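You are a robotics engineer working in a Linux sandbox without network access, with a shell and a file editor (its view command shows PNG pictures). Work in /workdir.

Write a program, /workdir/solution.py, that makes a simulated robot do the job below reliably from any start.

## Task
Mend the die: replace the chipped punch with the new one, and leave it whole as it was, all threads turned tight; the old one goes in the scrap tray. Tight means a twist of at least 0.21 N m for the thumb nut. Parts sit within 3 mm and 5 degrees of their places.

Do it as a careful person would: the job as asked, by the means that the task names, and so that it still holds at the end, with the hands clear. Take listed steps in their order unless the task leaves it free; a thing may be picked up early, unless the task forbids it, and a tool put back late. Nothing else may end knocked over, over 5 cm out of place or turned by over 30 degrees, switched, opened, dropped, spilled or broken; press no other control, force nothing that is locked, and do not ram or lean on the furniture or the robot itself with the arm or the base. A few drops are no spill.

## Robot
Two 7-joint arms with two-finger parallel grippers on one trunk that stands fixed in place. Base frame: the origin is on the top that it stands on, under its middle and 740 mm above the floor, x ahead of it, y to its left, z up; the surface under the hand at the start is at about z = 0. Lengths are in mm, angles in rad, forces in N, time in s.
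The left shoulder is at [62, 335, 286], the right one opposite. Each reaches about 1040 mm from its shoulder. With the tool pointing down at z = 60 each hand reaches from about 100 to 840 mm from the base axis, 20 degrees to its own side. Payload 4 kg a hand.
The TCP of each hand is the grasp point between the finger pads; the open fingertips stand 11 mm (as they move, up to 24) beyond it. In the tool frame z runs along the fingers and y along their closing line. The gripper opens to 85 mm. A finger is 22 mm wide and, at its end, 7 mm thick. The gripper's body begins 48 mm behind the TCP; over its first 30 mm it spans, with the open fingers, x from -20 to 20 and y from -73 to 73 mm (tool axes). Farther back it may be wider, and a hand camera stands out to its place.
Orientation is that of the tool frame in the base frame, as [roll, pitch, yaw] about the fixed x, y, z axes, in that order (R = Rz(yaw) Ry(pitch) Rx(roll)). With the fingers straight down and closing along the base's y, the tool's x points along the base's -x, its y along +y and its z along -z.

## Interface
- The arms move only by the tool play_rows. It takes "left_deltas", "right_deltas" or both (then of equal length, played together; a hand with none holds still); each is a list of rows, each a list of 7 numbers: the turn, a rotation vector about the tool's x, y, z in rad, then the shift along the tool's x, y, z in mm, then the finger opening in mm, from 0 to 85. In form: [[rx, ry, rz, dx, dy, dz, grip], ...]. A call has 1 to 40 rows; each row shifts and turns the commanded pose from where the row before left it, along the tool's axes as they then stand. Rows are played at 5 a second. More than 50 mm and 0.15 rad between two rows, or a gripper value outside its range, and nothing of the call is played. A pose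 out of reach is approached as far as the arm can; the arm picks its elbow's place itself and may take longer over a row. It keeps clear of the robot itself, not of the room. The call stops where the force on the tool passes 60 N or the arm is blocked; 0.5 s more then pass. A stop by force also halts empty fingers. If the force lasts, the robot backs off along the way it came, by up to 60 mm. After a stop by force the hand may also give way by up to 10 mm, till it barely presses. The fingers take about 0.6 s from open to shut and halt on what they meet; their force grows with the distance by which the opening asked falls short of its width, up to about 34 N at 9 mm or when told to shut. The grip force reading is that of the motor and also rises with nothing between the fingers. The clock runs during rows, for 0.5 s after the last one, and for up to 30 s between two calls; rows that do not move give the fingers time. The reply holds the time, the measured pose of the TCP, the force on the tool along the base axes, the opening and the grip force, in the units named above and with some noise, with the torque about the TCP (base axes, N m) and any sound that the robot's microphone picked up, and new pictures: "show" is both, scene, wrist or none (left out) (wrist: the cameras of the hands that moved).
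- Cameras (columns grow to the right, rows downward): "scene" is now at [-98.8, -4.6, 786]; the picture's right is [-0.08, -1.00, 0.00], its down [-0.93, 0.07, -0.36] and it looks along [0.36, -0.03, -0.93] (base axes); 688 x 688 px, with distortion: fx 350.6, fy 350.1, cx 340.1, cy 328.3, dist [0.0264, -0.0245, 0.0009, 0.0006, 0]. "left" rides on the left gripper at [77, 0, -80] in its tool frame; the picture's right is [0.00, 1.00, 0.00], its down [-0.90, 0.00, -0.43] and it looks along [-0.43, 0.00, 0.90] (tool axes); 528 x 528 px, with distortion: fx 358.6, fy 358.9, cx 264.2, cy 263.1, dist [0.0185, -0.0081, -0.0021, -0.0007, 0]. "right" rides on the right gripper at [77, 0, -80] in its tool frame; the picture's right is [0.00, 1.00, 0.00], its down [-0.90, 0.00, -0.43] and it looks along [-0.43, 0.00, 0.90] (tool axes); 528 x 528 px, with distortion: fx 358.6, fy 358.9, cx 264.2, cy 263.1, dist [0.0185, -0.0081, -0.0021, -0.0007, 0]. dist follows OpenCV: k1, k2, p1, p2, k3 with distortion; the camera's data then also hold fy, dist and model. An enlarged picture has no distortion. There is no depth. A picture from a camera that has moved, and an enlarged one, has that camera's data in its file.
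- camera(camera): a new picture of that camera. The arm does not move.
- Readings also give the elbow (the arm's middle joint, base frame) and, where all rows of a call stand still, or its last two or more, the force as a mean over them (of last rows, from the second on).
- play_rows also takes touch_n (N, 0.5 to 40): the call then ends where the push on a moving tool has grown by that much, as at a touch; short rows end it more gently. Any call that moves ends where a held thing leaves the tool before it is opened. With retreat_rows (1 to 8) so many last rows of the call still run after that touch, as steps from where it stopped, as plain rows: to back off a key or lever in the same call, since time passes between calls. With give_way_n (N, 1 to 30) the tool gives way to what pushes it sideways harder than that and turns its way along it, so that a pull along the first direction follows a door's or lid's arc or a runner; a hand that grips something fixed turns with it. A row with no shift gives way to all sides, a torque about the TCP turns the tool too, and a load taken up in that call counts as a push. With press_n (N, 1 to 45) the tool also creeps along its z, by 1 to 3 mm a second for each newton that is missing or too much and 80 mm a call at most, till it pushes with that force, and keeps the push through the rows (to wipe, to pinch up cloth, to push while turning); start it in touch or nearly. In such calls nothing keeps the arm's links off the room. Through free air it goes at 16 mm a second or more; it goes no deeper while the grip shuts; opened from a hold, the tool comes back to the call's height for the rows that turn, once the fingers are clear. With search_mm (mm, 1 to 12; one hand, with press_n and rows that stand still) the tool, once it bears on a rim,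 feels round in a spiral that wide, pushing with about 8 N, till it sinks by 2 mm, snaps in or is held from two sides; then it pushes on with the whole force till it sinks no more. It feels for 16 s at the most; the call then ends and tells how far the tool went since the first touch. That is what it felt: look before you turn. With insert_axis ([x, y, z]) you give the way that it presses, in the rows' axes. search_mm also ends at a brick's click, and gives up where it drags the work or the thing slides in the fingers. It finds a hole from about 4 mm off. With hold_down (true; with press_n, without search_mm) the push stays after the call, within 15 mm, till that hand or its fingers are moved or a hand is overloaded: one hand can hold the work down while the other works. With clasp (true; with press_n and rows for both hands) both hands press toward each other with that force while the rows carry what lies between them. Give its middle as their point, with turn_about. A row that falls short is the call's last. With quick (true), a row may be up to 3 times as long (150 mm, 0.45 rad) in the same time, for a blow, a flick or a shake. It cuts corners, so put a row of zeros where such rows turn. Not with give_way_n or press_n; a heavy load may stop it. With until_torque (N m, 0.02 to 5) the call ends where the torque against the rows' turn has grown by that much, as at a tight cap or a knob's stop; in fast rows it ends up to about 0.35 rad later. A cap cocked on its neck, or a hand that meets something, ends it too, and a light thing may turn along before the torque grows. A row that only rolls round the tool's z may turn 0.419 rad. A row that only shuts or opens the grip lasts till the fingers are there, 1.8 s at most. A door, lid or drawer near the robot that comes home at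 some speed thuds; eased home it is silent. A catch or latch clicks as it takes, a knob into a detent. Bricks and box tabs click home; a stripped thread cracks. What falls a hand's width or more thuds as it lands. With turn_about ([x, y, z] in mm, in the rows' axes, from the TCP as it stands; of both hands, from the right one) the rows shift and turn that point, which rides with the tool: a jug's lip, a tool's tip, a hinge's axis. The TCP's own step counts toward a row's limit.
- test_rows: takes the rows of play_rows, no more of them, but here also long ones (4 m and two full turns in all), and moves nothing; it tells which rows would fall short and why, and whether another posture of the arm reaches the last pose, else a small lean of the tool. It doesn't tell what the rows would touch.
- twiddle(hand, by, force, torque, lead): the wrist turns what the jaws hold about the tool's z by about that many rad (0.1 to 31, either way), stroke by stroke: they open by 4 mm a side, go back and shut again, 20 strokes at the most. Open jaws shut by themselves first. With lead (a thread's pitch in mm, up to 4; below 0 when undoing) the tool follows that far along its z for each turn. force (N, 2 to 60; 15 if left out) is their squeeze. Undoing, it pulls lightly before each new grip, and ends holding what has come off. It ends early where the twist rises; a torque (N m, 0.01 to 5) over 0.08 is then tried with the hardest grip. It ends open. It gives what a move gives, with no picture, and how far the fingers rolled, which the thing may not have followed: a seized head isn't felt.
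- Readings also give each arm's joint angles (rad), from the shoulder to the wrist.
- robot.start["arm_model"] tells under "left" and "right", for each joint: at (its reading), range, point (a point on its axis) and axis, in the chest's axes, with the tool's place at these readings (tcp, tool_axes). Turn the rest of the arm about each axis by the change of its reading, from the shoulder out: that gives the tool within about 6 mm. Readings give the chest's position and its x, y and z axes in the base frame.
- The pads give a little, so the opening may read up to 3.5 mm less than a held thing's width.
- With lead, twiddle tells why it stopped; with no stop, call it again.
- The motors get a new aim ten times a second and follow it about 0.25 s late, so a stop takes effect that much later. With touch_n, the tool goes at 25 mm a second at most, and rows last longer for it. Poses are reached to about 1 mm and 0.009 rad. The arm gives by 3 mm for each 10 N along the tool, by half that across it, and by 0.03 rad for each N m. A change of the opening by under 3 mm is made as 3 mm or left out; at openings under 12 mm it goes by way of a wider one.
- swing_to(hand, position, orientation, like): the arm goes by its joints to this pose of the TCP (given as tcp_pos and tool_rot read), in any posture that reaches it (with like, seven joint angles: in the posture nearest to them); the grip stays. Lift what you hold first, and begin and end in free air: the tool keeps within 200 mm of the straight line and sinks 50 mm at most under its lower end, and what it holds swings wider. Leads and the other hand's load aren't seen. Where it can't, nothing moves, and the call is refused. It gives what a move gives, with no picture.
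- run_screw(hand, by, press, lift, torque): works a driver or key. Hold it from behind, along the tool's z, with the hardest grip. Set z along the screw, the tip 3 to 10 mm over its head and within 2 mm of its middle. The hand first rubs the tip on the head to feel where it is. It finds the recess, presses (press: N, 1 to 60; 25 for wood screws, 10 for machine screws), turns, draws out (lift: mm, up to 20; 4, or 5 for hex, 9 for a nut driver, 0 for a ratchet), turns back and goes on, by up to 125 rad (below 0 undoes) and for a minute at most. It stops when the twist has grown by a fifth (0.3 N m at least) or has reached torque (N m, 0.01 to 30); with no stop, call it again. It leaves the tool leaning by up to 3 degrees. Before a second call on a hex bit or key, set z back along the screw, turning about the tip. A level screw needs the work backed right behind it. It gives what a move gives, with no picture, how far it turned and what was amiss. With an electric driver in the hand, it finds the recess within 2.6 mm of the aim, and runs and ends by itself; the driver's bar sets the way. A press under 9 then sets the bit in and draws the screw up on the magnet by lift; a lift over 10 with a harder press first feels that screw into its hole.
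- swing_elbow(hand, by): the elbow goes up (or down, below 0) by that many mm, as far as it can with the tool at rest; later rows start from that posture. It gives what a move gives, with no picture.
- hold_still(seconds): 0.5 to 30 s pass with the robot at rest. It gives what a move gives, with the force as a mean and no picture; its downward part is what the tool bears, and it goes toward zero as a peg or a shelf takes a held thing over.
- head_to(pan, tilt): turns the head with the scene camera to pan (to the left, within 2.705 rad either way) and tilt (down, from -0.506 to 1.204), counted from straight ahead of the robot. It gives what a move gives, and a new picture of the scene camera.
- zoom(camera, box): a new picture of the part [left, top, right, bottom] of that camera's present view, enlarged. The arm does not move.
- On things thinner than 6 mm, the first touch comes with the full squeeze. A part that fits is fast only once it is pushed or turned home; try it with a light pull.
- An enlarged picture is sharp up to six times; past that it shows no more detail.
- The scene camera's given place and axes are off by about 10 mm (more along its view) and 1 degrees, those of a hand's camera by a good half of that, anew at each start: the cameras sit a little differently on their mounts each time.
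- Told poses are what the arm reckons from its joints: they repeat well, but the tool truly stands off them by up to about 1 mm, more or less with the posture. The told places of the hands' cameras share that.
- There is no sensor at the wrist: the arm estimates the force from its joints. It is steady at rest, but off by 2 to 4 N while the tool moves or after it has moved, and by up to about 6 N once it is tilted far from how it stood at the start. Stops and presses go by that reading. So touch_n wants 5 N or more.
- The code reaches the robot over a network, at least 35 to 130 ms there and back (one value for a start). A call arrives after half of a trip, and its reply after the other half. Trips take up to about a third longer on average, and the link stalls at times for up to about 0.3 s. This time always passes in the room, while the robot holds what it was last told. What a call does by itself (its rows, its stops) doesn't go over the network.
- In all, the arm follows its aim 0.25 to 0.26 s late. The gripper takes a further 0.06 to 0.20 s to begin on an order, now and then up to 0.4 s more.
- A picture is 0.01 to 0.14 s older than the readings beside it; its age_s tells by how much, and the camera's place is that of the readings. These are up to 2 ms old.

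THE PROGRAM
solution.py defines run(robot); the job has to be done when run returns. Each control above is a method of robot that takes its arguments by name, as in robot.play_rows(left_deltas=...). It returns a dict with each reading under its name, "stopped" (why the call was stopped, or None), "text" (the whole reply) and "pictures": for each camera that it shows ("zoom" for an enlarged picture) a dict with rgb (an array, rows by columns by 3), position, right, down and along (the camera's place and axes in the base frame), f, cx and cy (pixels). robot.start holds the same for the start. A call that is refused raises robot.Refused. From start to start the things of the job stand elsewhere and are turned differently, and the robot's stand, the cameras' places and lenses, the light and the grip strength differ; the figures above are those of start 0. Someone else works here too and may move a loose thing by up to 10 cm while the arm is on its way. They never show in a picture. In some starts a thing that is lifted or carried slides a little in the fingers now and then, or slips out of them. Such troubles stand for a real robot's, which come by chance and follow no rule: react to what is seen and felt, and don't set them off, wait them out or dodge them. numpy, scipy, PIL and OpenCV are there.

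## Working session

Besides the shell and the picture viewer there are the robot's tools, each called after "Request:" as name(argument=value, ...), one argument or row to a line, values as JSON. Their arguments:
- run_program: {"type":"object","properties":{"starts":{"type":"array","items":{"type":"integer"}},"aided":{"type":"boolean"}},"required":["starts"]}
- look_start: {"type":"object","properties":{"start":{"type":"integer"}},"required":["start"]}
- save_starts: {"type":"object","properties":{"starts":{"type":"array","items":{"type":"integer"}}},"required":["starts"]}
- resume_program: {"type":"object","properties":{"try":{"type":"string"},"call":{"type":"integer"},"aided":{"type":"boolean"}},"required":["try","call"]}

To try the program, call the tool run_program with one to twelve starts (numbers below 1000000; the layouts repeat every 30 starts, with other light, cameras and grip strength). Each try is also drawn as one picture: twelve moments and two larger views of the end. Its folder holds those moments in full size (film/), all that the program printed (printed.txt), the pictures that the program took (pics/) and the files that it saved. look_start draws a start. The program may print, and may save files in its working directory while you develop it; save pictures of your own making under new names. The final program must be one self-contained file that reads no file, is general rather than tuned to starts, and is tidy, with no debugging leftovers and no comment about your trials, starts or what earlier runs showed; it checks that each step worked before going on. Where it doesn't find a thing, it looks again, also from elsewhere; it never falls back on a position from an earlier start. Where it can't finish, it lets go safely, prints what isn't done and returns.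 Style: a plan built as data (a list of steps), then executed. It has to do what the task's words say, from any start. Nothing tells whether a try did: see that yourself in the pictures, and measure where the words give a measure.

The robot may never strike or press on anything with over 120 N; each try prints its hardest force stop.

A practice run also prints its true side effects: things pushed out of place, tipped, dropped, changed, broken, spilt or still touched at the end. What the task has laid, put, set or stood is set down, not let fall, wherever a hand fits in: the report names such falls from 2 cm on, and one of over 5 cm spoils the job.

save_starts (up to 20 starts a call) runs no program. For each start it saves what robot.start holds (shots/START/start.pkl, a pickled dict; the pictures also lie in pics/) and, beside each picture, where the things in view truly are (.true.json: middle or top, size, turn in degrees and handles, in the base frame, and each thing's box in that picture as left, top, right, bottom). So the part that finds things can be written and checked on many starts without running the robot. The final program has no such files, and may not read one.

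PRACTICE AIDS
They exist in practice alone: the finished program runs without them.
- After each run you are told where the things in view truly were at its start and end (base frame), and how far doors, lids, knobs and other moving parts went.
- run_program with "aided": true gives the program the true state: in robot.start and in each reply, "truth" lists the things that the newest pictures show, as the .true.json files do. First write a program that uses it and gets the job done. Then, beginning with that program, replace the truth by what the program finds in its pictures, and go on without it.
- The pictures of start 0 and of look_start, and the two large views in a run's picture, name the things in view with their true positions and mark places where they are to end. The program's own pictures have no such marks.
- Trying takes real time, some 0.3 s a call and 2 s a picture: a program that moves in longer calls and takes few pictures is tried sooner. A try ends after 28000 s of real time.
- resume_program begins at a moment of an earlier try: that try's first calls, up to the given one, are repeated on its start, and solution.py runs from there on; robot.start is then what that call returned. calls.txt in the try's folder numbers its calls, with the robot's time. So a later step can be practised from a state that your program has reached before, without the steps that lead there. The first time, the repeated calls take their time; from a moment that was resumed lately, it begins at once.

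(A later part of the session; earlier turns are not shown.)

```bash
cd /workdir; ls; wc -l src/*; cat /tmp/all3.txt | cut -c1-220 | tail -60; ps aux | grep mock | head
```

```text
__pycache__
data
dev
m.png
m2.png
m3.png
old
pics
rect0.png
rect15.png
runs
shots
solution.py
src
start0
  321 src/a_base.py
  290 src/b_vision.py
  173 src/c_bench.py
  373 src/d_arm.py
  226 src/e_shop.py
  392 src/f_job.py
 1775 total
0 BAD ['shank plate', 'new punch'] t 2390 real 466 {'zoom': 455, 'swing': 573, 'test': 296, 'play': 390} [(72, 'moved scrap tray [-26.76 -32.22]'), (225, 'slide second nut'), (391, 'slide first nut'), (427, 'slip out sha
1 BAD ['shank plate', 'first nut'] t 3408 real 524 {'zoom': 485, 'swing': 886, 'test': 373, 'play': 527} [(28, 'moved new punch [ -3.93 -31.63]'), (211, 'slide first nut'), (375, 'slide second nut'), (451, 'slide backing
2 ok [] t 1153 real 69 {'zoom': 137, 'swing': 73, 'test': 52, 'play': 404} [(34, 'moved die [61.23 35.06]')] []
3 ok [] t 1143 real 76 {'zoom': 136, 'swing': 80, 'test': 56, 'play': 392} [(28, 'moved die [-42.47 -44.76]'), (218, 'slide first nut'), (218, 'slip out first nut'), (462, 'slide backing plate'), (946, 'slide second nut'
5 ok [] t 1188 real 81 {'zoom': 143, 'swing': 89, 'test': 55, 'play': 415} [(33, 'moved die [29.86 15.75]'), (429, 'slide shank plate'), (519, 'slide chipped punch'), (562, 'slide new punch'), (596, 'slip out backing pla
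6 BAD ['new punch', 'first nut'] t 2686 real 318 {'zoom': 451, 'swing': 783, 'test': 320, 'play': 223} [(32, 'moved die [57.29 37.44]'), (387, 'slide first nut'), (392, 'slip out first nut'), (392, 'MISPLACED first nut')
7 ok [] t 1189 real 75 {'zoom': 140, 'swing': 78, 'test': 54, 'play': 425} [(28, 'moved die [ 44.29 -16.88]'), (441, 'slide shank plate'), (442, 'slip out shank plate'), (597, 'slide new punch'), (642, 'slide backing pla
8 ok [] t 1328 real 84 {'zoom': 158, 'play': 455, 'swing': 108, 'test': 60} [(39, 'moved new punch [-46.19  -3.11]'), (431, 'slide shank plate'), (590, 'slide new punch'), (618, 'blocked new punch'), (784, 'slide shank p
4 BAD ['shank plate', 'backing plate'] t 642 real 806 {'zoom': 93, 'swing': 86, 'test': 43, 'play': 158} [(73, 'moved new punch [-24.19  20.57]'), (393, 'slide first nut'), (471, 'slide backing plate'), (552, 'slip out c
10 ok [] t 1135 real 73 {'zoom': 138, 'swing': 69, 'test': 54, 'play': 402} [(63, 'moved new punch [-44.36  40.14]'), (396, 'slide second nut'), (472, 'slip out backing plate'), (545, 'slide chipped punch'), (662, 'slide
11 ok [] t 1219 real 76 {'zoom': 137, 'swing': 101, 'test': 56, 'play': 405} [(71, 'moved scrap tray [ -0.3  -29.98]'), (224, 'slide second nut'), (430, 'slide shank plate'), (733, 'slide second nut')] []
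12 ok [] t 1146 real 76 {'zoom': 136, 'swing': 79, 'test': 57, 'play': 398} [(39, 'moved new punch [54.84 27.28]'), (220, 'slide first nut'), (425, 'slide shank plate'), (501, 'slip out backing plate')] ['the left arm wa
13 ok [] t 1206 real 76 {'zoom': 137, 'swing': 106, 'test': 57, 'play': 396} [(31, 'moved die [ -5.47 -27.56]'), (224, 'slide second nut'), (387, 'slide first nut'), (466, 'slide backing plate'), (483, 'slip out backing 
9 BAD ['first nut', 'second nut'] t 763 real 816 {'zoom': 112, 'swing': 83, 'test': 53, 'play': 215} [(28, 'moved die [-39.26  31.25]'), (224, 'slide first nut'), (229, 'slip out first nut'), (425, 'slide shank plate'), 
14 BAD ['shank plate', 'backing plate'] t 4407 real 387 {'zoom': 480, 'swing': 1367, 'test': 336, 'play': 461} [(76, 'moved new punch [69.38 58.73]'), (242, 'slide second nut'), (573, 'slide backing plate'), (573, 'slip 
15 ok [] t 1175 real 78 {'zoom': 143, 'swing': 84, 'test': 59, 'play': 397} [(28, 'moved new punch [ -5.95 -41.9 ]'), (215, 'slide first nut'), (634, 'slip out backing plate'), (675, 'slide backing plate'), (747, 'slide 
16 BAD ['shank plate', 'first nut'] t 1957 real 395 {'zoom': 296, 'swing': 411, 'test': 191, 'play': 376} [(59, 'moved new punch [-66.53  48.14]'), (378, 'slide second nut'), (422, 'slide shank plate'), (422, 'slip out s
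18 BAD ['new punch', 'first nut'] t 988 real 136 {'zoom': 117, 'swing': 226, 'test': 65, 'play': 141} [(37, 'moved die [12.86 22.85]'), (240, 'slide second nut'), (403, 'slip out first nut'), (501, 'HIT left leaflet -11'
17 BAD ['second nut'] t 1348 real 891 {'zoom': 168, 'swing': 201, 'test': 87, 'play': 351} [(210, 'slide first nut'), (406, 'slip out second nut'), (553, 'moved scrap tray [36.21 61.43]'), (771, 'slide backing plate'), (
20 BAD ['shank plate', 'backing plate'] t 950 real 86 {'zoom': 131, 'swing': 145, 'test': 79, 'play': 206} [(28, 'moved new punch [-42.16   4.12]'), (387, 'slide second nut'), (424, 'slide shank plate'), (471, 'slip out 
21 ok [] t 1231 real 71 {'zoom': 143, 'swing': 104, 'test': 59, 'play': 411} [(32, 'moved die [53.54  9.05]'), (224, 'slide first nut'), (557, 'slide chipped punch'), (649, 'slide backing plate'), (981, 'slip out second 
22 ok [] t 1282 real 90 {'zoom': 156, 'swing': 75, 'test': 54, 'play': 528} [(442, 'slide second nut'), (488, 'slip out shank plate'), (609, 'moved scrap tray [-21.35 -24.17]'), (740, 'slide shank plate')] ['the left arm
23 ok [] t 1249 real 82 {'zoom': 144, 'swing': 98, 'test': 55, 'play': 459} [(33, 'moved die [34.46  3.84]'), (431, 'slide second nut'), (431, 'slip out second nut'), (498, 'slide backing plate'), (735, 'slide shank plat
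19 BAD ['shank plate', 'backing plate'] t 632 real 803 {'zoom': 98, 'swing': 51, 'test': 38, 'play': 230} [(67, 'moved new punch [ 60.9  -66.77]'), (585, 'slide chipped punch'), (594, 'slip out chipped punch'), (594, 'li
24 ok [] t 1185 real 92 {'zoom': 150, 'swing': 75, 'test': 57, 'play': 428} [(29, 'moved new punch [ 40.53 -24.49]'), (223, 'slide second nut'), (390, 'slide first nut'), (462, 'slide backing plate'), (544, 'slip out chi
25 ok [] t 1263 real 80 {'zoom': 148, 'swing': 75, 'test': 51, 'play': 507} [(31, 'moved die [-41.19  24.11]'), (263, 'slide first nut'), (426, 'slide second nut'), (512, 'slip out backing plate')] ['the left arm was sto
27 ok [] t 1341 real 87 {'zoom': 154, 'swing': 87, 'test': 56, 'play': 541} [(64, 'moved new punch [-40.04 -14.12]'), (274, 'slip out first nut'), (472, 'slide shank plate'), (514, 'slide backing plate'), (610, 'slide ch
28 BAD ['shank plate', 'new punch'] t 970 real 111 {'zoom': 134, 'swing': 170, 'test': 85, 'play': 178} [(28, 'moved die [28.54 55.14]'), (430, 'slip out shank plate'), (430, 'MISPLACED shank plate')] ['the die is not wh
agent     5181  0.0  0.0   3660  2416 ?        S    05:42   0:00 xargs -P2 -I{} python3 dev/mock.py {} -t3
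agent     5439  0.0  0.0   4320  2700 ?        S    06:44   0:00 grep mock
```

```bash
cd /workdir; cat src/a_base.py src/b_vision.py
```

```text
"""Mend a die: swap its chipped punch for the new one and put it together again.

The things of the job are modelled as stacks of simple solids.  The same models are matched to
the pictures, tell what hides what, and are the obstacles round which the arms' paths are planned.
Lengths are in mm, angles in rad, and poses are 4 x 4 matrices in the base frame.
"""
import itertools
from collections import Counter
from dataclasses import dataclass

import cv2
import numpy as np
from numpy.linalg import inv, norm
from scipy.spatial.transform import Rotation


class Mishap(Exception):
    """Something did not go as planned; the step may be tried again."""


class NoWay(Mishap):
    """An arm cannot get where it should."""


# --------------------------------------------------------------------------------------- poses

EAST, NORTH, UP = np.eye(3)
DOWNWARD = np.column_stack([NORTH, EAST, -UP])      # a tool that points down, at heading 0
HEADINGS = np.arange(24) * np.pi / 12


def turn(vector):
    """The rotation matrices of rotation vectors."""
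    vector = np.array(vector, float)
    return Rotation.from_rotvec(vector.reshape(-1, 3)).as_matrix().reshape(vector.shape + (3,))


def turn_of(axes):
    """The rotation vectors of rotation matrices."""
    return Rotation.from_matrix(np.array(axes).reshape(-1, 3, 3)).as_rotvec().reshape(axes.shape[:-1])


def pose(position=(0, 0, 0), axes=np.eye(3)):
    position = np.asarray(position, float)
    result = np.zeros(np.broadcast_shapes(position.shape[:-1], axes.shape[:-2]) + (4, 4))
    result[..., :3, :3], result[..., :3, 3], result[..., 3, 3] = axes, position, 1
    return result


def spun(angle, axis=UP):
    return pose(axes=turn(np.multiply.outer(angle, axis)))


def pointing(headings, lean=0.):
    """The axes of a tool that points down but for a lean about its closing line."""
    return turn(np.multiply.outer(headings, UP)) @ DOWNWARD @ turn(np.multiply.outer(lean, NORTH))


def raised(frame, height):
    return pose(np.multiply.outer(height, UP)) @ frame


def placed(frame, points):
    """Points given in a frame, as seen from outside it."""
    return points @ np.swapaxes(frame[..., :3, :3], -1, -2) + frame[..., None, :3, 3]


def nudge(frame, change):
    """The motion that shifts and turns by the six numbers of change, in the axes of frame."""
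    return frame @ pose(change[..., :3], turn(change[..., 3:])) @ inv(frame)


def unit(vectors):
    return vectors / np.maximum(norm(vectors, axis=-1, keepdims=True), 1e-9)


def bearing(vectors):
    return np.arctan2(vectors[..., 1], vectors[..., 0])


def heading(frame):
    """The bearing of a frame's y axis: a tool's closing line, or the way across a plate."""
    return bearing(frame[..., :3, 1])


def wrapped(angle, period=2 * np.pi):
    return (angle + period / 2) % period - period / 2


def grid(*axes):
    return np.stack(np.meshgrid(*axes, indexing='ij'), -1).reshape(-1, len(axes))


def ranked(options, costs):
    """The options whose cost is finite, the cheapest first."""
    return options[np.argsort(costs, kind='stable')[:np.isfinite(costs).sum()]]


# -------------------------------------------------------------------------------------- things

@dataclass(frozen=True)
class Solid:
    """An upright box, or a cylinder where it has no width, in the frame of its thing."""
    length: float
    width: float
    bottom: float
    top: float
    colour: str = ''        # of its top face; a solid without one is not looked for
    x: float = 0
    y: float = 0
    bevel: float = 0        # by this much the top face is smaller all round
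    holes: tuple = ()       # (x, diameter) of each hole in the top face
    flanks: bool = False    # the outline of a cylinder's side is looked for as well

    @property
    def thick(self):
        """Whether it is more than an outline."""
        return self.top - self.bottom > 1

    def distance(self, points):
        x, y = np.abs(points[..., 0] - self.x), np.abs(points[..., 1] - self.y)
        z = np.maximum(self.bottom - points[..., 2], points[..., 2] - self.top)
        if self.width:
            beyond = np.stack([x - self.length / 2, y - self.width / 2, z])
        else:
            beyond = np.stack([np.hypot(x, y) - self.length / 2, z])
        return norm(np.maximum(beyond, 0), axis=0) + np.minimum(beyond.max(0), 0)

    def crosses(self, points, eye):
        """Whether the solid stands between each point and the eye."""
        start = points - [self.x, self.y, (self.top + self.bottom) / 2]
        way = eye - points + 1e-9
        half = np.array([self.length, self.width or self.length, self.top - self.bottom]) / 2
        ends = np.stack([(-half - start) / way, (half - start) / way])
        enter, leave = np.maximum(ends.min(0).max(-1), 0), np.minimum(ends.max(0).min(-1), 1)
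        if self.width:
            return enter < leave
        nearest = -(start * way)[:, :2].sum(-1) / (way * way)[:, :2].sum(-1)
        passing = start + np.clip(nearest, enter, leave)[:, None] * way
        return (enter < leave) & (norm(passing[:, :2], axis=-1) < half[0])

    def patch(self, up):
        """Points on the side that is turned up, well within its edges."""
        if self.width:
            points = grid(np.linspace(-.44, .44, 9) * self.length, np.linspace(-.37, .37, 4) * self.width, [0])
        elif up[2] > .7:
            points = .3 * self.length * circle(0)[::3]
        else:
            return self.length / 2 * unit(up * (1, 1, 0)) + np.linspace(self.bottom + 3, self.top - 3, 7)[:, None] * UP
        for x, diameter in self.holes:
            points = points[norm(points - x * EAST, axis=-1) > diameter / 2 + 4]
        return points + (self.x, self.y, self.top)

    def contours(self, eye):
        """Its edges, each as points, their tangents, a point on the inner side and a colour."""
        centre = np.array([self.x, self.y, self.top])
        a, b = self.length / 2 - self.bevel, self.width / 2 - self.bevel
        if self.width:
            for along, across, reach, offset in ((EAST, NORTH, a, b), (NORTH, EAST, b, a)) if eye[2] > self.top else ():
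                steps = np.linspace(5 - reach, reach - 5, int(np.clip(reach / 2.5, 4, 32)))[:, None]
                for side in (-offset, offset):
                    yield centre + steps * along + side * across, along, centre, self.colour
        else:
            radial = circle(a)
            yield centre + a * radial, np.cross(UP, radial), centre - UP, self.colour
        for x, diameter in self.holes:
            radial, middle = circle(diameter / 2), centre + x * EAST
            yield middle + diameter / 2 * radial, np.cross(UP, radial), middle + diameter * radial, self.colour
        if self.flanks:
            axis = centre - np.arange(2, self.top - self.bottom - 1, 1.5)[:, None] * UP
            side = unit(np.cross(UP, eye - centre)) * self.length / 2
            for sign in (-1, 1):
                yield axis + sign * side, UP, axis, 'other'
            radial, foot = circle(self.length / 2), centre + (self.bottom - self.top) * UP
            yield foot + self.length / 2 * radial, np.cross(UP, radial), foot + 3 * UP, 'other'


def circle(radius):
    angles = np.linspace(0, 2 * np.pi, int(np.clip(4 * radius, 20, 48)), endpoint=False)
    return np.column_stack([np.cos(angles), np.sin(angles), 0 * angles])


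def rod(diameter, bottom, top, colour='', **details):
    return Solid(diameter, 0, bottom, top, colour, **details)


POST_X, PITCH, THREAD = 52, 1.25, 7.5       # the posts' places; their thread's pitch and length
NUT_HOME = 98                               # the height of a nut's foot when it is screwed down
POST_HOLES = ((-POST_X, 14.5), (POST_X, 14.5))
DIE = (Solid(160, 96, 0, 20, 'dark', bevel=.4), Solid(126, 40, 20, 60),
       Solid(136, 44, 60, 70, 'steel', holes=((0, 11.2),)),
       *(rod(14, 70, 84, 'steel', x=x, bevel=.9) for x in (-22, 22)),
       *(rod(13, 70, 93, x=x) for x in (-POST_X, POST_X)),
       *(rod(8, 93, 115, 'steel', x=x, bevel=.9) for x in (-POST_X, POST_X)))
BACKING_PLATE = (Solid(136, 44, 0, 18, 'blue', holes=POST_HOLES),)
SHANK_PLATE = (Solid(136, 44, 0, 10, 'dark', holes=POST_HOLES), rod(18, 10, 36.7, 'steel', bevel=.4))
NUT = (rod(30, 0, 15, 'gold', bevel=.9, holes=((0, 8.7),)),)
NEW_PUNCH = (rod(14, 30, 44, 'gold', bevel=.9, flanks=True), rod(9, 6, 30, flanks=True), rod(5, 0, 6, flanks=True))
OLD_PUNCH = (rod(14, 30, 44, 'red', flanks=True), rod(9, 6, 30, flanks=True), rod(5, 0, 6))
TRAY_FLOOR = 4
TRAY = (Solid(130, 100, 25.9, 26, 'red'), Solid(130, 100, 2.4, 2.5, 'red'), Solid(130, 100, 0, TRAY_FLOOR),
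        *(Solid(130, 5, 0, 26, y=y) for y in (-47.5, 47.5)), *(Solid(5, 100, 0, 26, x=x) for x in (-62.5, 62.5)))
RACK = (Solid(70, 34, 0, 44, 'white', holes=((-18.5, 10), (18.5, 10))), Solid(104, 16, 0, 3))
LEAFLET = (Solid(420, 297, -4, 0, 'other'), Solid(420, 230, -50, 0, y=-33))
MAST = (rod(94, 0, 46), rod(50, 46, 88), Solid(177, 46, 86, 118, x=-6.5), rod(72, 86, 118, x=-68))
POLE, POLE_FOOT = (rod(38, 0, 720),), pose((5, 0, 102), turn(-.248 * NORTH))
COLUMN = (rod(96, 0, 230), rod(112, 230, 345))

UPRIGHT = np.eye(4)
LEAFLET_STANDING = pose((0, 0, 132.5), turn(1.1 * EAST))
PUNCH_LYING = pose((0, 0, 2.5), turn(1.44 * NORTH))
NUT_ON_RIM = pose((0, 0, 14.7), turn(np.pi / 2 * NORTH))


class Thing:
    """Solids with a pose.  A thing may ride on a carrier: the die, the tray or an arm."""

    def __init__(self, name, solids, where=None, postures=(UPRIGHT,), doubt=0):
        self.name, self.solids, self.body = name, solids, solids[0]
        self.postures = postures        # the ways in which it can rest on a level top
        self.doubt = doubt              # how far it may be from where it is thought to be
        self.carrier, self.found = None, where is not None
        self.local = where if self.found else postures[0]
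        self.extent = max(norm([abs(s.x) + s.length / 2, abs(s.y) + (s.width or s.length) / 2,
                                max(s.top, -s.bottom)]) for s in solids)

    @property
    def known(self):
        return self.found and (self.carrier is None or self.carrier.known)

    @property
    def pose(self):
        return self.local if self.carrier is None else self.carrier.pose @ self.local

    @pose.setter
    def pose(self, where):
        self.local = where if self.carrier is None else inv(self.carrier.pose) @ where

    @property
    def centre(self):
        """The middle of its first solid, by which it is gripped."""
        return placed(self.pose, np.array([[0, 0, (self.body.top + self.body.bottom) / 2]]))[0]

    @property
    def upright(self):
        return self.pose[2, 2] > .7

    @property
    def breadth(self):
        return self.body.width or self.body.length

    @property
    def round(self):
        """Whether it is the same however it is turned about the vertical."""
        return self.upright and not self.body.width

    def hand_over(self, carrier):
        where, self.carrier = self.pose, carrier
        self.pose = where

    def lose(self):
        self.hand_over(None)
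        self.found = False

    def distance(self, points, within=100):
        local = placed(inv(self.pose), points)
        near = (local ** 2).sum(-1) < (self.extent + within) ** 2
        result, local = np.full(near.shape, float(within)), local[near]
        result[near] = np.min([solid.distance(local) for solid in self.solids if solid.thick], axis=0)
        return result

    def hides(self, points, eye):
        back = inv(self.pose)
        points, eye = placed(back, points), placed(back, eye[None])[0]
        return np.any([solid.crosses(points, eye) for solid in self.solids if solid.thick], axis=0)


class Part(Thing):
    """A thing that the hands move.

    Its seat is where it comes to rest when it is put on the die, in the die's frame, and its entry
    is how far above that it is still clear of the die.
    """

    def __init__(self, name, solids, seat, entry, postures=(UPRIGHT,)):
        super().__init__(name, solids, postures=postures)
        self.seat, self.entry = pose(seat), entry
        self.opening = self.breadth + 13

    def grasps(self, lean, headings=HEADINGS):
        """The poses of a tool that grips it with this lean, with the fingertips just above its foot."""
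        if self.body.width:
            headings = heading(self.pose) + np.array([0, np.pi])
        elif not self.upright:
            headings = bearing(self.pose[:3, 2]) + np.array([-np.pi / 2, np.pi / 2])
        height = self.body.top - self.body.bottom if self.upright else 14
        depth, sine = height / 2 - (2.1 if self.body.width else 1.6), np.sin(lean)
        depth = min(depth, (depth - (11 - 10 * abs(sine)) * abs(sine)) / np.cos(lean))
        return pose(self.centre, pointing(headings, lean)) @ pose((10 * sine, 0, depth - fingertip(self.breadth)))

    def grasp_like(self, tool, lean=0.):
        """Its grasp with this lean whose heading is nearest to that of the tool."""
        grasps = self.grasps(lean, heading(tool)[None])
        return grasps[np.argmin(np.abs(wrapped(heading(grasps) - heading(tool))))]

    def turnings(self, where):
        """The poses that are as good as this one."""
        return where @ spun(HEADINGS[::2]) if where[2, 2] > .7 and not self.body.width else where[None]

    def balls(self):
        """Balls in its own frame that roughly fill it."""
        if self.body.width:
            return np.array([(x, y, 9, 11) for x in np.linspace(-60, 60, 7) for y in (-13, 13)])
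        if self.body.flanks:
            return np.array([(0, 0, z, 6) for z in (6, 17, 28, 38)])
        return np.column_stack([8 * circle(0)[::4] + 7.5 * UP, np.full(5, 7.5)])


def fingertip(gap):
    """How far the fingertips stand beyond the TCP at this opening."""
    return np.interp(gap, [0, 14, 30, 44, 60, 85], [24.3, 24.4, 23.8, 22.2, 19.3, 11])


# -------------------------------------------------------------------------------------- vision

ROOM = (-400, 800), (-800, 800)         # the ranges of x and y in which things are looked for
COLOURS = ('mat', 'other', 'gold', 'red', 'blue', 'dark', 'steel', 'white')


def colour_bits(rgb):
    """For each pixel, one bit for each of COLOURS that it may pass for."""
    hue, sat, val = cv2.split(cv2.cvtColor(rgb / 255, cv2.COLOR_RGB2HSV))
    green = (hue > 125) & (hue < 185) & (sat > .35) & (val > .08)
    bluish = (hue > 185) & (hue < 290)
    tests = dict(mat=green, other=~green,
                 gold=(hue > 25) & (hue < 65) & (sat > np.minimum(.34, 1.2 - val)) & (val > .15),
                 red=((hue > 335) | (hue < 18)) & (sat > .45) & (val > .12),
                 blue=(hue > 190) & (hue < 235) & (sat > .68) & (val > .12),
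                 dark=(sat < .35) & (val < .62) | bluish & (sat > .2) | (val < .08),
                 steel=sat < .35, white=(sat < .34) & (val > .45))
    return sum(tests[name].astype(np.uint8) << bit for bit, name in enumerate(COLOURS))


def camera_pose(picture):
    axes = np.column_stack([picture['right'], picture['down'], picture['along']])
    return pose(picture['position'], turn(turn_of(axes)))


class Camera:
    """One of the robot's cameras, with what is known of the error in its told place."""

    def __init__(self, name, picture, doubt, arm=None):
        self.name, self.doubt, self.arm = name, doubt, arm
        self.focus, self.middle = picture['f'], np.array([picture['cx'], picture['cy']])
        self.size = len(picture['rgb'])
        self.mount = inv(arm.pose) @ camera_pose(picture) if arm else camera_pose(picture)
        self.correction, self.calibrated = np.eye(4), False

    @property
    def pose(self):
        return (self.arm.pose @ self.mount if self.arm else self.mount) @ self.correction

    def box(self, point, radius):
        """The part of the picture that shows a ball round this point."""
        x, y, depth = placed(inv(self.pose), point[None])[0]
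        half = np.clip(radius * self.focus / max(depth, 1), self.size / 12, self.size / 2)
        middle = np.clip(self.middle + self.focus * np.array([x, y]) / max(depth, 1), half, self.size - half)
        corner = (middle - half).astype(int)
        return [*corner.tolist(), *(corner + int(2 * half)).tolist()]

    def adopt(self, view, doubt):
        """Take over the error that was found in the place of this view."""
        self.correction, self.doubt, self.calibrated = inv(view.told) @ view.pose, doubt, True
        view.doubt = doubt


class View:
    """An undistorted picture, the place of its camera, and which of its pixels the robot leaves clear."""

    def __init__(self, picture, camera, balls):
        self.told, self.doubt = camera_pose(picture), camera.doubt
        self.pose = self.told @ camera.correction
        self.focus, self.middle = picture['f'], np.array([picture['cx'], picture['cy']])
        self.rgb = cv2.GaussianBlur(picture['rgb'].astype(np.float32), (0, 0), .8)
        self.bits = colour_bits(self.rgb)
        self.clear = self.clear_of(balls)

    def clear_of(self, balls):
        height, width = self.bits.shape
        pixels = grid(np.arange(1.5, height, 4), np.arange(1.5, width, 4))[:, ::-1]
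        rays = unit(np.column_stack([(pixels - self.middle) / self.focus, np.ones(len(pixels))]))
        centres = placed(inv(self.pose), balls[:, :3])
        tangents = (centres ** 2).sum(-1) - balls[:, 3] ** 2
        ahead = (tangents > 400) & (centres[:, 2] > 0)
        missed = (rays @ centres[ahead].T < np.sqrt(tangents[ahead])).all(-1)
        clear = cv2.resize(missed.reshape(len(np.arange(1.5, height, 4)), -1).astype(np.uint8), (width, height)) > 0
        clear[:2] = clear[-2:] = clear[:, :2] = clear[:, -2:] = False
        return clear

    @property
    def eye(self):
        return self.pose[:3, 3]

    def project(self, points):
        local = placed(inv(self.pose), points)
        return local[..., :2] * (self.focus / np.maximum(local[..., 2:], 1)) + self.middle

    def pixel_size(self, point):
        return max((point - self.eye) @ self.pose[:3, 2], 20) / self.focus

    def lookup(self, points):
        """The pixels that show these points, as an index, and whether those are in clear view."""
        pixels = np.clip(self.project(points) + .5, 0, np.array(self.bits.shape[::-1]) - 1).astype(int)
        index = pixels[..., 1], pixels[..., 0]
        return index, self.clear[index]

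    def shows(self, points, colour):
        index, clear = self.lookup(points)
        return clear & (self.bits[index] >> COLOURS.index(colour) & 1 > 0)

    def sees(self, points, things=()):
        """Whether each point is in the picture with neither the robot nor a thing before it."""
        seen = self.lookup(points)[1]
        for thing in things:
            if seen.any():
                seen[seen] = ~thing.hides(points[seen], self.eye)
        return seen


@dataclass
class Marks:
    """Points on the edges of things, with normals that point outward, square to the line of sight."""
    points: np.ndarray
    normals: np.ndarray
    colours: np.ndarray

    @classmethod
    def of(cls, things, eye):
        found = [(np.zeros((0, 3)), np.zeros((0, 3)), np.zeros(0, int))]
        for thing in things:
            local_eye = placed(inv(thing.pose), eye[None])[0]
            for solid in thing.solids:
                for points, tangents, inner, colour in solid.contours(local_eye) if solid.colour or solid.flanks else ():
                    normals = unit(np.cross(tangents, points - local_eye))
                    normals *= np.sign((normals * (points - inner)).sum(-1, keepdims=True))
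                    if colour:
                        found.append((placed(thing.pose, points), normals @ thing.pose[:3, :3].T,
                                      np.full(len(points), COLOURS.index(colour))))
        return cls(*map(np.concatenate, zip(*found)))

    def __getitem__(self, chosen):
        return Marks(self.points[chosen], self.normals[chosen], self.colours[chosen])

    def __len__(self):
        return len(self.points)

    def seen_in(self, view, things):
        return self[view.sees(self.points + .5 * self.normals + 1.5 * unit(view.eye - self.points), things)]

    def contrast(self, view, motions, reach):
        """For each motion of the marks, how well they lie on edges with their colour inside."""
        scores = []
        for some in np.array_split(motions, 1 + len(motions) * len(self) // 100000):
            inner, seen = view.lookup(placed(some, self.points - reach * self.normals))
            outer, seen_too = view.lookup(placed(some, self.points + reach * self.normals))
            colour = (view.bits[inner] >> self.colours & 1) * (1 - (view.bits[outer] >> self.colours & 1))
            step = np.minimum(np.abs(view.rgb[inner] - view.rgb[outer]).sum(-1) / 60, 1)
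            scores.append(((colour + step) * (seen & seen_too)).mean(-1))
        return np.concatenate(scores)

    def offsets(self, view, reach):
        """How far along its normal the picture has an edge near each mark, and how clear that is."""
        pixel = view.pixel_size(self.points.mean(0))
        reach, spacing = max(reach, 2 * pixel), max(reach / 16, pixel / 2)
        steps = np.arange(-round(reach / spacing) - 2, round(reach / spacing) + 3) * spacing
        pixels = view.project(self.points[:, None] + steps[:, None] * self.normals[:, None])
        profile = cv2.remap(view.rgb, pixels.astype(np.float32), None, cv2.INTER_LINEAR, None, cv2.BORDER_REPLICATE)
        slope, steps = norm(profile[:, 2:] - profile[:, :-2], axis=-1) * pixel / spacing, steps[1:-1]
        before, middle, after = slope[:, :-2], slope[:, 1:-1], slope[:, 2:]
        merit = np.sqrt(middle) * (middle >= before) * (middle > after) * np.exp(-(steps[1:-1] / reach) ** 2)
        best = np.arange(len(self)), merit.argmax(-1)
        shift = (after - before)[best] / np.maximum(2 * (2 * middle - before - after)[best], 1e-6)
        clearness = np.clip((middle[best] - 3) / 12, 0, 1) * (merit[best] > 0)
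        return steps[1:-1][best[1]] + np.clip(shift, -.5, .5) * spacing, clearness


def leverage(marks, frame):
    """How far each mark moves along its normal for each of the six ways in which frame may move."""
    normals = marks.normals @ frame[:3, :3]
    return np.hstack([normals, np.cross(placed(inv(frame), marks.points), normals)])


def search(view, things, others, frame, spans):
    """Move things[0], with the rest riding on it, to its best match within spans in the axes of frame."""
    marks = Marks.of(things, view.eye).seen_in(view, things + others)
    if len(marks) < 12:
        return
    marks = marks[::1 + len(marks) // 160]
    arm = norm(marks.points - frame[:3, 3], axis=-1).mean()
    step = max(1.2, view.pixel_size(frame[:3, 3]), max(spans[:3]) / 9)
    counts = np.ceil(np.multiply(spans, [1, 1, 1, arm, arm, arm]) / step).astype(int)
    changes = grid(*(np.linspace(-span, span, 2 * count + 1) for span, count in zip(spans, counts)))
    motions = nudge(frame, changes)
    remoteness = norm(changes / np.maximum(spans, 1e-9), axis=-1)
    things[0].pose = motions[np.argmax(marks.contrast(view, motions, step) - .03 * remoteness)] @ things[0].pose


def settle(views, things, others, frame, leeway, camera_leeway=np.zeros(6), reaches=(3, 2, 1.2, .8, .8)):
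    """Fit the pose of things[0], and with camera_leeway that of the views, to the edges in the views."""
    leeway = np.maximum(np.r_[leeway, camera_leeway], 1e-6)
    total = np.zeros(12)
    for reach in reaches:
        rows, misses, weights, scales = [], [], [], []
        for view in views:
            marks = Marks.of(things, view.eye).seen_in(view, things + others)
            if len(marks):
                miss, clearness = marks.offsets(view, reach)
                rows.append(np.hstack([leverage(marks, frame), -leverage(marks, view.pose)]))
                misses.append(miss)
                weights.append(clearness)
                scales.append(np.full(len(marks), max(reach / 3, view.pixel_size(frame[:3, 3]) / 2)))
        if not rows:
            break
        rows, misses, weights, scales = map(np.concatenate, (rows, misses, weights, scales))
        change = np.zeros(12)
        for _ in range(6):
            trust = weights / (scales ** 2 + (misses - rows @ change) ** 2) / 8
            change = np.linalg.solve((rows.T * trust) @ rows + np.diag(leeway ** -2.),
                                     (rows.T * trust) @ misses - total / leeway ** 2)
        total += change
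        motion, step = nudge(frame, change[:6]), nudge(np.eye(4), change[6:])
        things[0].pose, frame = motion @ things[0].pose, motion @ frame
        for view in views:
            view.pose = view.pose @ step


def colouring(view, things, others, colour=None):
    """The share of the things' upper faces in view that shows their own colour, or this one."""
    shown = [[]]
    for thing, solid in ((thing, solid) for thing in things for solid in thing.solids if solid.colour):
        points = placed(thing.pose, solid.patch(thing.pose[2, :3]))
        seen = view.sees(points + unit(view.eye - points), things + others)
        own = 'other' if solid.colour == 'steel' else solid.colour      # steel mirrors whatever is over it
        shown.append(view.shows(points[seen], colour or own))
    return np.concatenate(shown).sum() / max(sum(map(len, shown)), 3)


def agreement(view, things, others, slack=None):
    """How well the view bears out the things where they are thought to be, from 0 to 1.

    Edges are judged for each direction in the picture by itself, and the worst one counts.
    """
    marks = Marks.of(things, view.eye).seen_in(view, things + others)
    if len(marks) < 16:
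        return 0
    slack = max(slack or .6 + things[0].extent / 120, view.doubt / 6, view.pixel_size(marks.points.mean(0)))
    miss, clearness = marks.offsets(view, 1.5 * slack)
    weights = (marks.normals @ view.pose[:3, :3] @ circle(0)[:10].T) ** 4
    shares = ((np.abs(miss) < slack) & (clearness > .2)) @ weights / np.maximum(weights.sum(0), 2)
    return shares.min() * colouring(view, things, others)


def fit(view, things, others, spans, leeway, axes=np.eye(3)):
    """Fit things[0] to the view, both from where it is and after a search; tell how well the better agrees."""
    thing, before, fits = things[0], things[0].local, []
    for odds in (1, .9):
        thing.local = before
        if odds < 1:
            search(view, things, others, pose(thing.centre, axes), spans)
        settle([view], [thing], things[1:] + others, pose(thing.centre, axes), leeway)
        score = agreement(view, things, others)
        fits.append((odds * score, score, thing.local))
    _, score, thing.local = max(fits, key=lambda each: each[0])
    return score


def exposure(view, thing, others):
    """The share of a thing's main outline that the view has a free sight of."""
    outline = Marks.of([Thing(thing.name, thing.solids[:1], thing.pose)], view.eye)
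    outline = outline[outline.colours == COLOURS.index(thing.body.colour)]
    return len(outline.seen_in(view, [thing] + others)) / max(len(outline), 1)


def sightings(view, things, others, posture, top, count=6):
    """The likeliest poses of things[0] in this posture, anywhere on the bench's top."""
    thing, above = things[0], 2000 * UP
    thing.pose = posture
    marks = Marks.of(things, above)
    marks = marks[~np.any([each.hides(marks.points + .5 * marks.normals + 1.5 * UP, above) for each in things], 0)]
    marks = marks[::1 + len(marks) // 100]
    middle = thing.centre + thing.upright * (thing.body.top - thing.body.bottom) / 2 * UP
    step = np.clip(thing.breadth / 12, 2, 14)
    cells = grid(*(np.arange(low, high, step) for low, high in ROOM), middle[2:])
    cells = cells[~view.shows(cells, 'mat')]
    if thing.breadth < 40:
        cells = cells[view.sees(cells, others)]
    ring = cells[:, None] + .33 * thing.breadth * circle(0)[::2]
    cells = cells[view.shows(ring, thing.body.colour).mean(-1) > .35]
    reach = norm(marks.points[:, :2] - middle[:2], axis=-1).max()
    period = 1e-9 if thing.round else np.pi if thing.upright else 2 * np.pi
    motions = (pose(cells)[:, None] @ spun(np.arange(0, period, 1.5 * step / reach)) @ pose(-middle)).reshape(-1, 4, 4)
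    foot = marks.points[marks.points[:, 2] < marks.points[:, 2].min() + 15]
    motions = motions[(top.distance(placed(motions, foot[::1 + len(foot) // 6])) < -15).mean(-1) > .6]
    if not len(motions):
        return []
    motions = motions[np.argsort(-marks[::5].contrast(view, motions, step))[:4000]]
    scores, places, found = marks.contrast(view, motions, step), placed(motions, middle[None])[:, 0], []
    while len(found) < count and scores.max() > .25:
        found.append(motions[scores.argmax()] @ posture)
        scores[norm(places - places[scores.argmax()], axis=-1) < min(thing.breadth / 2, 60)] = 0
    return found
```

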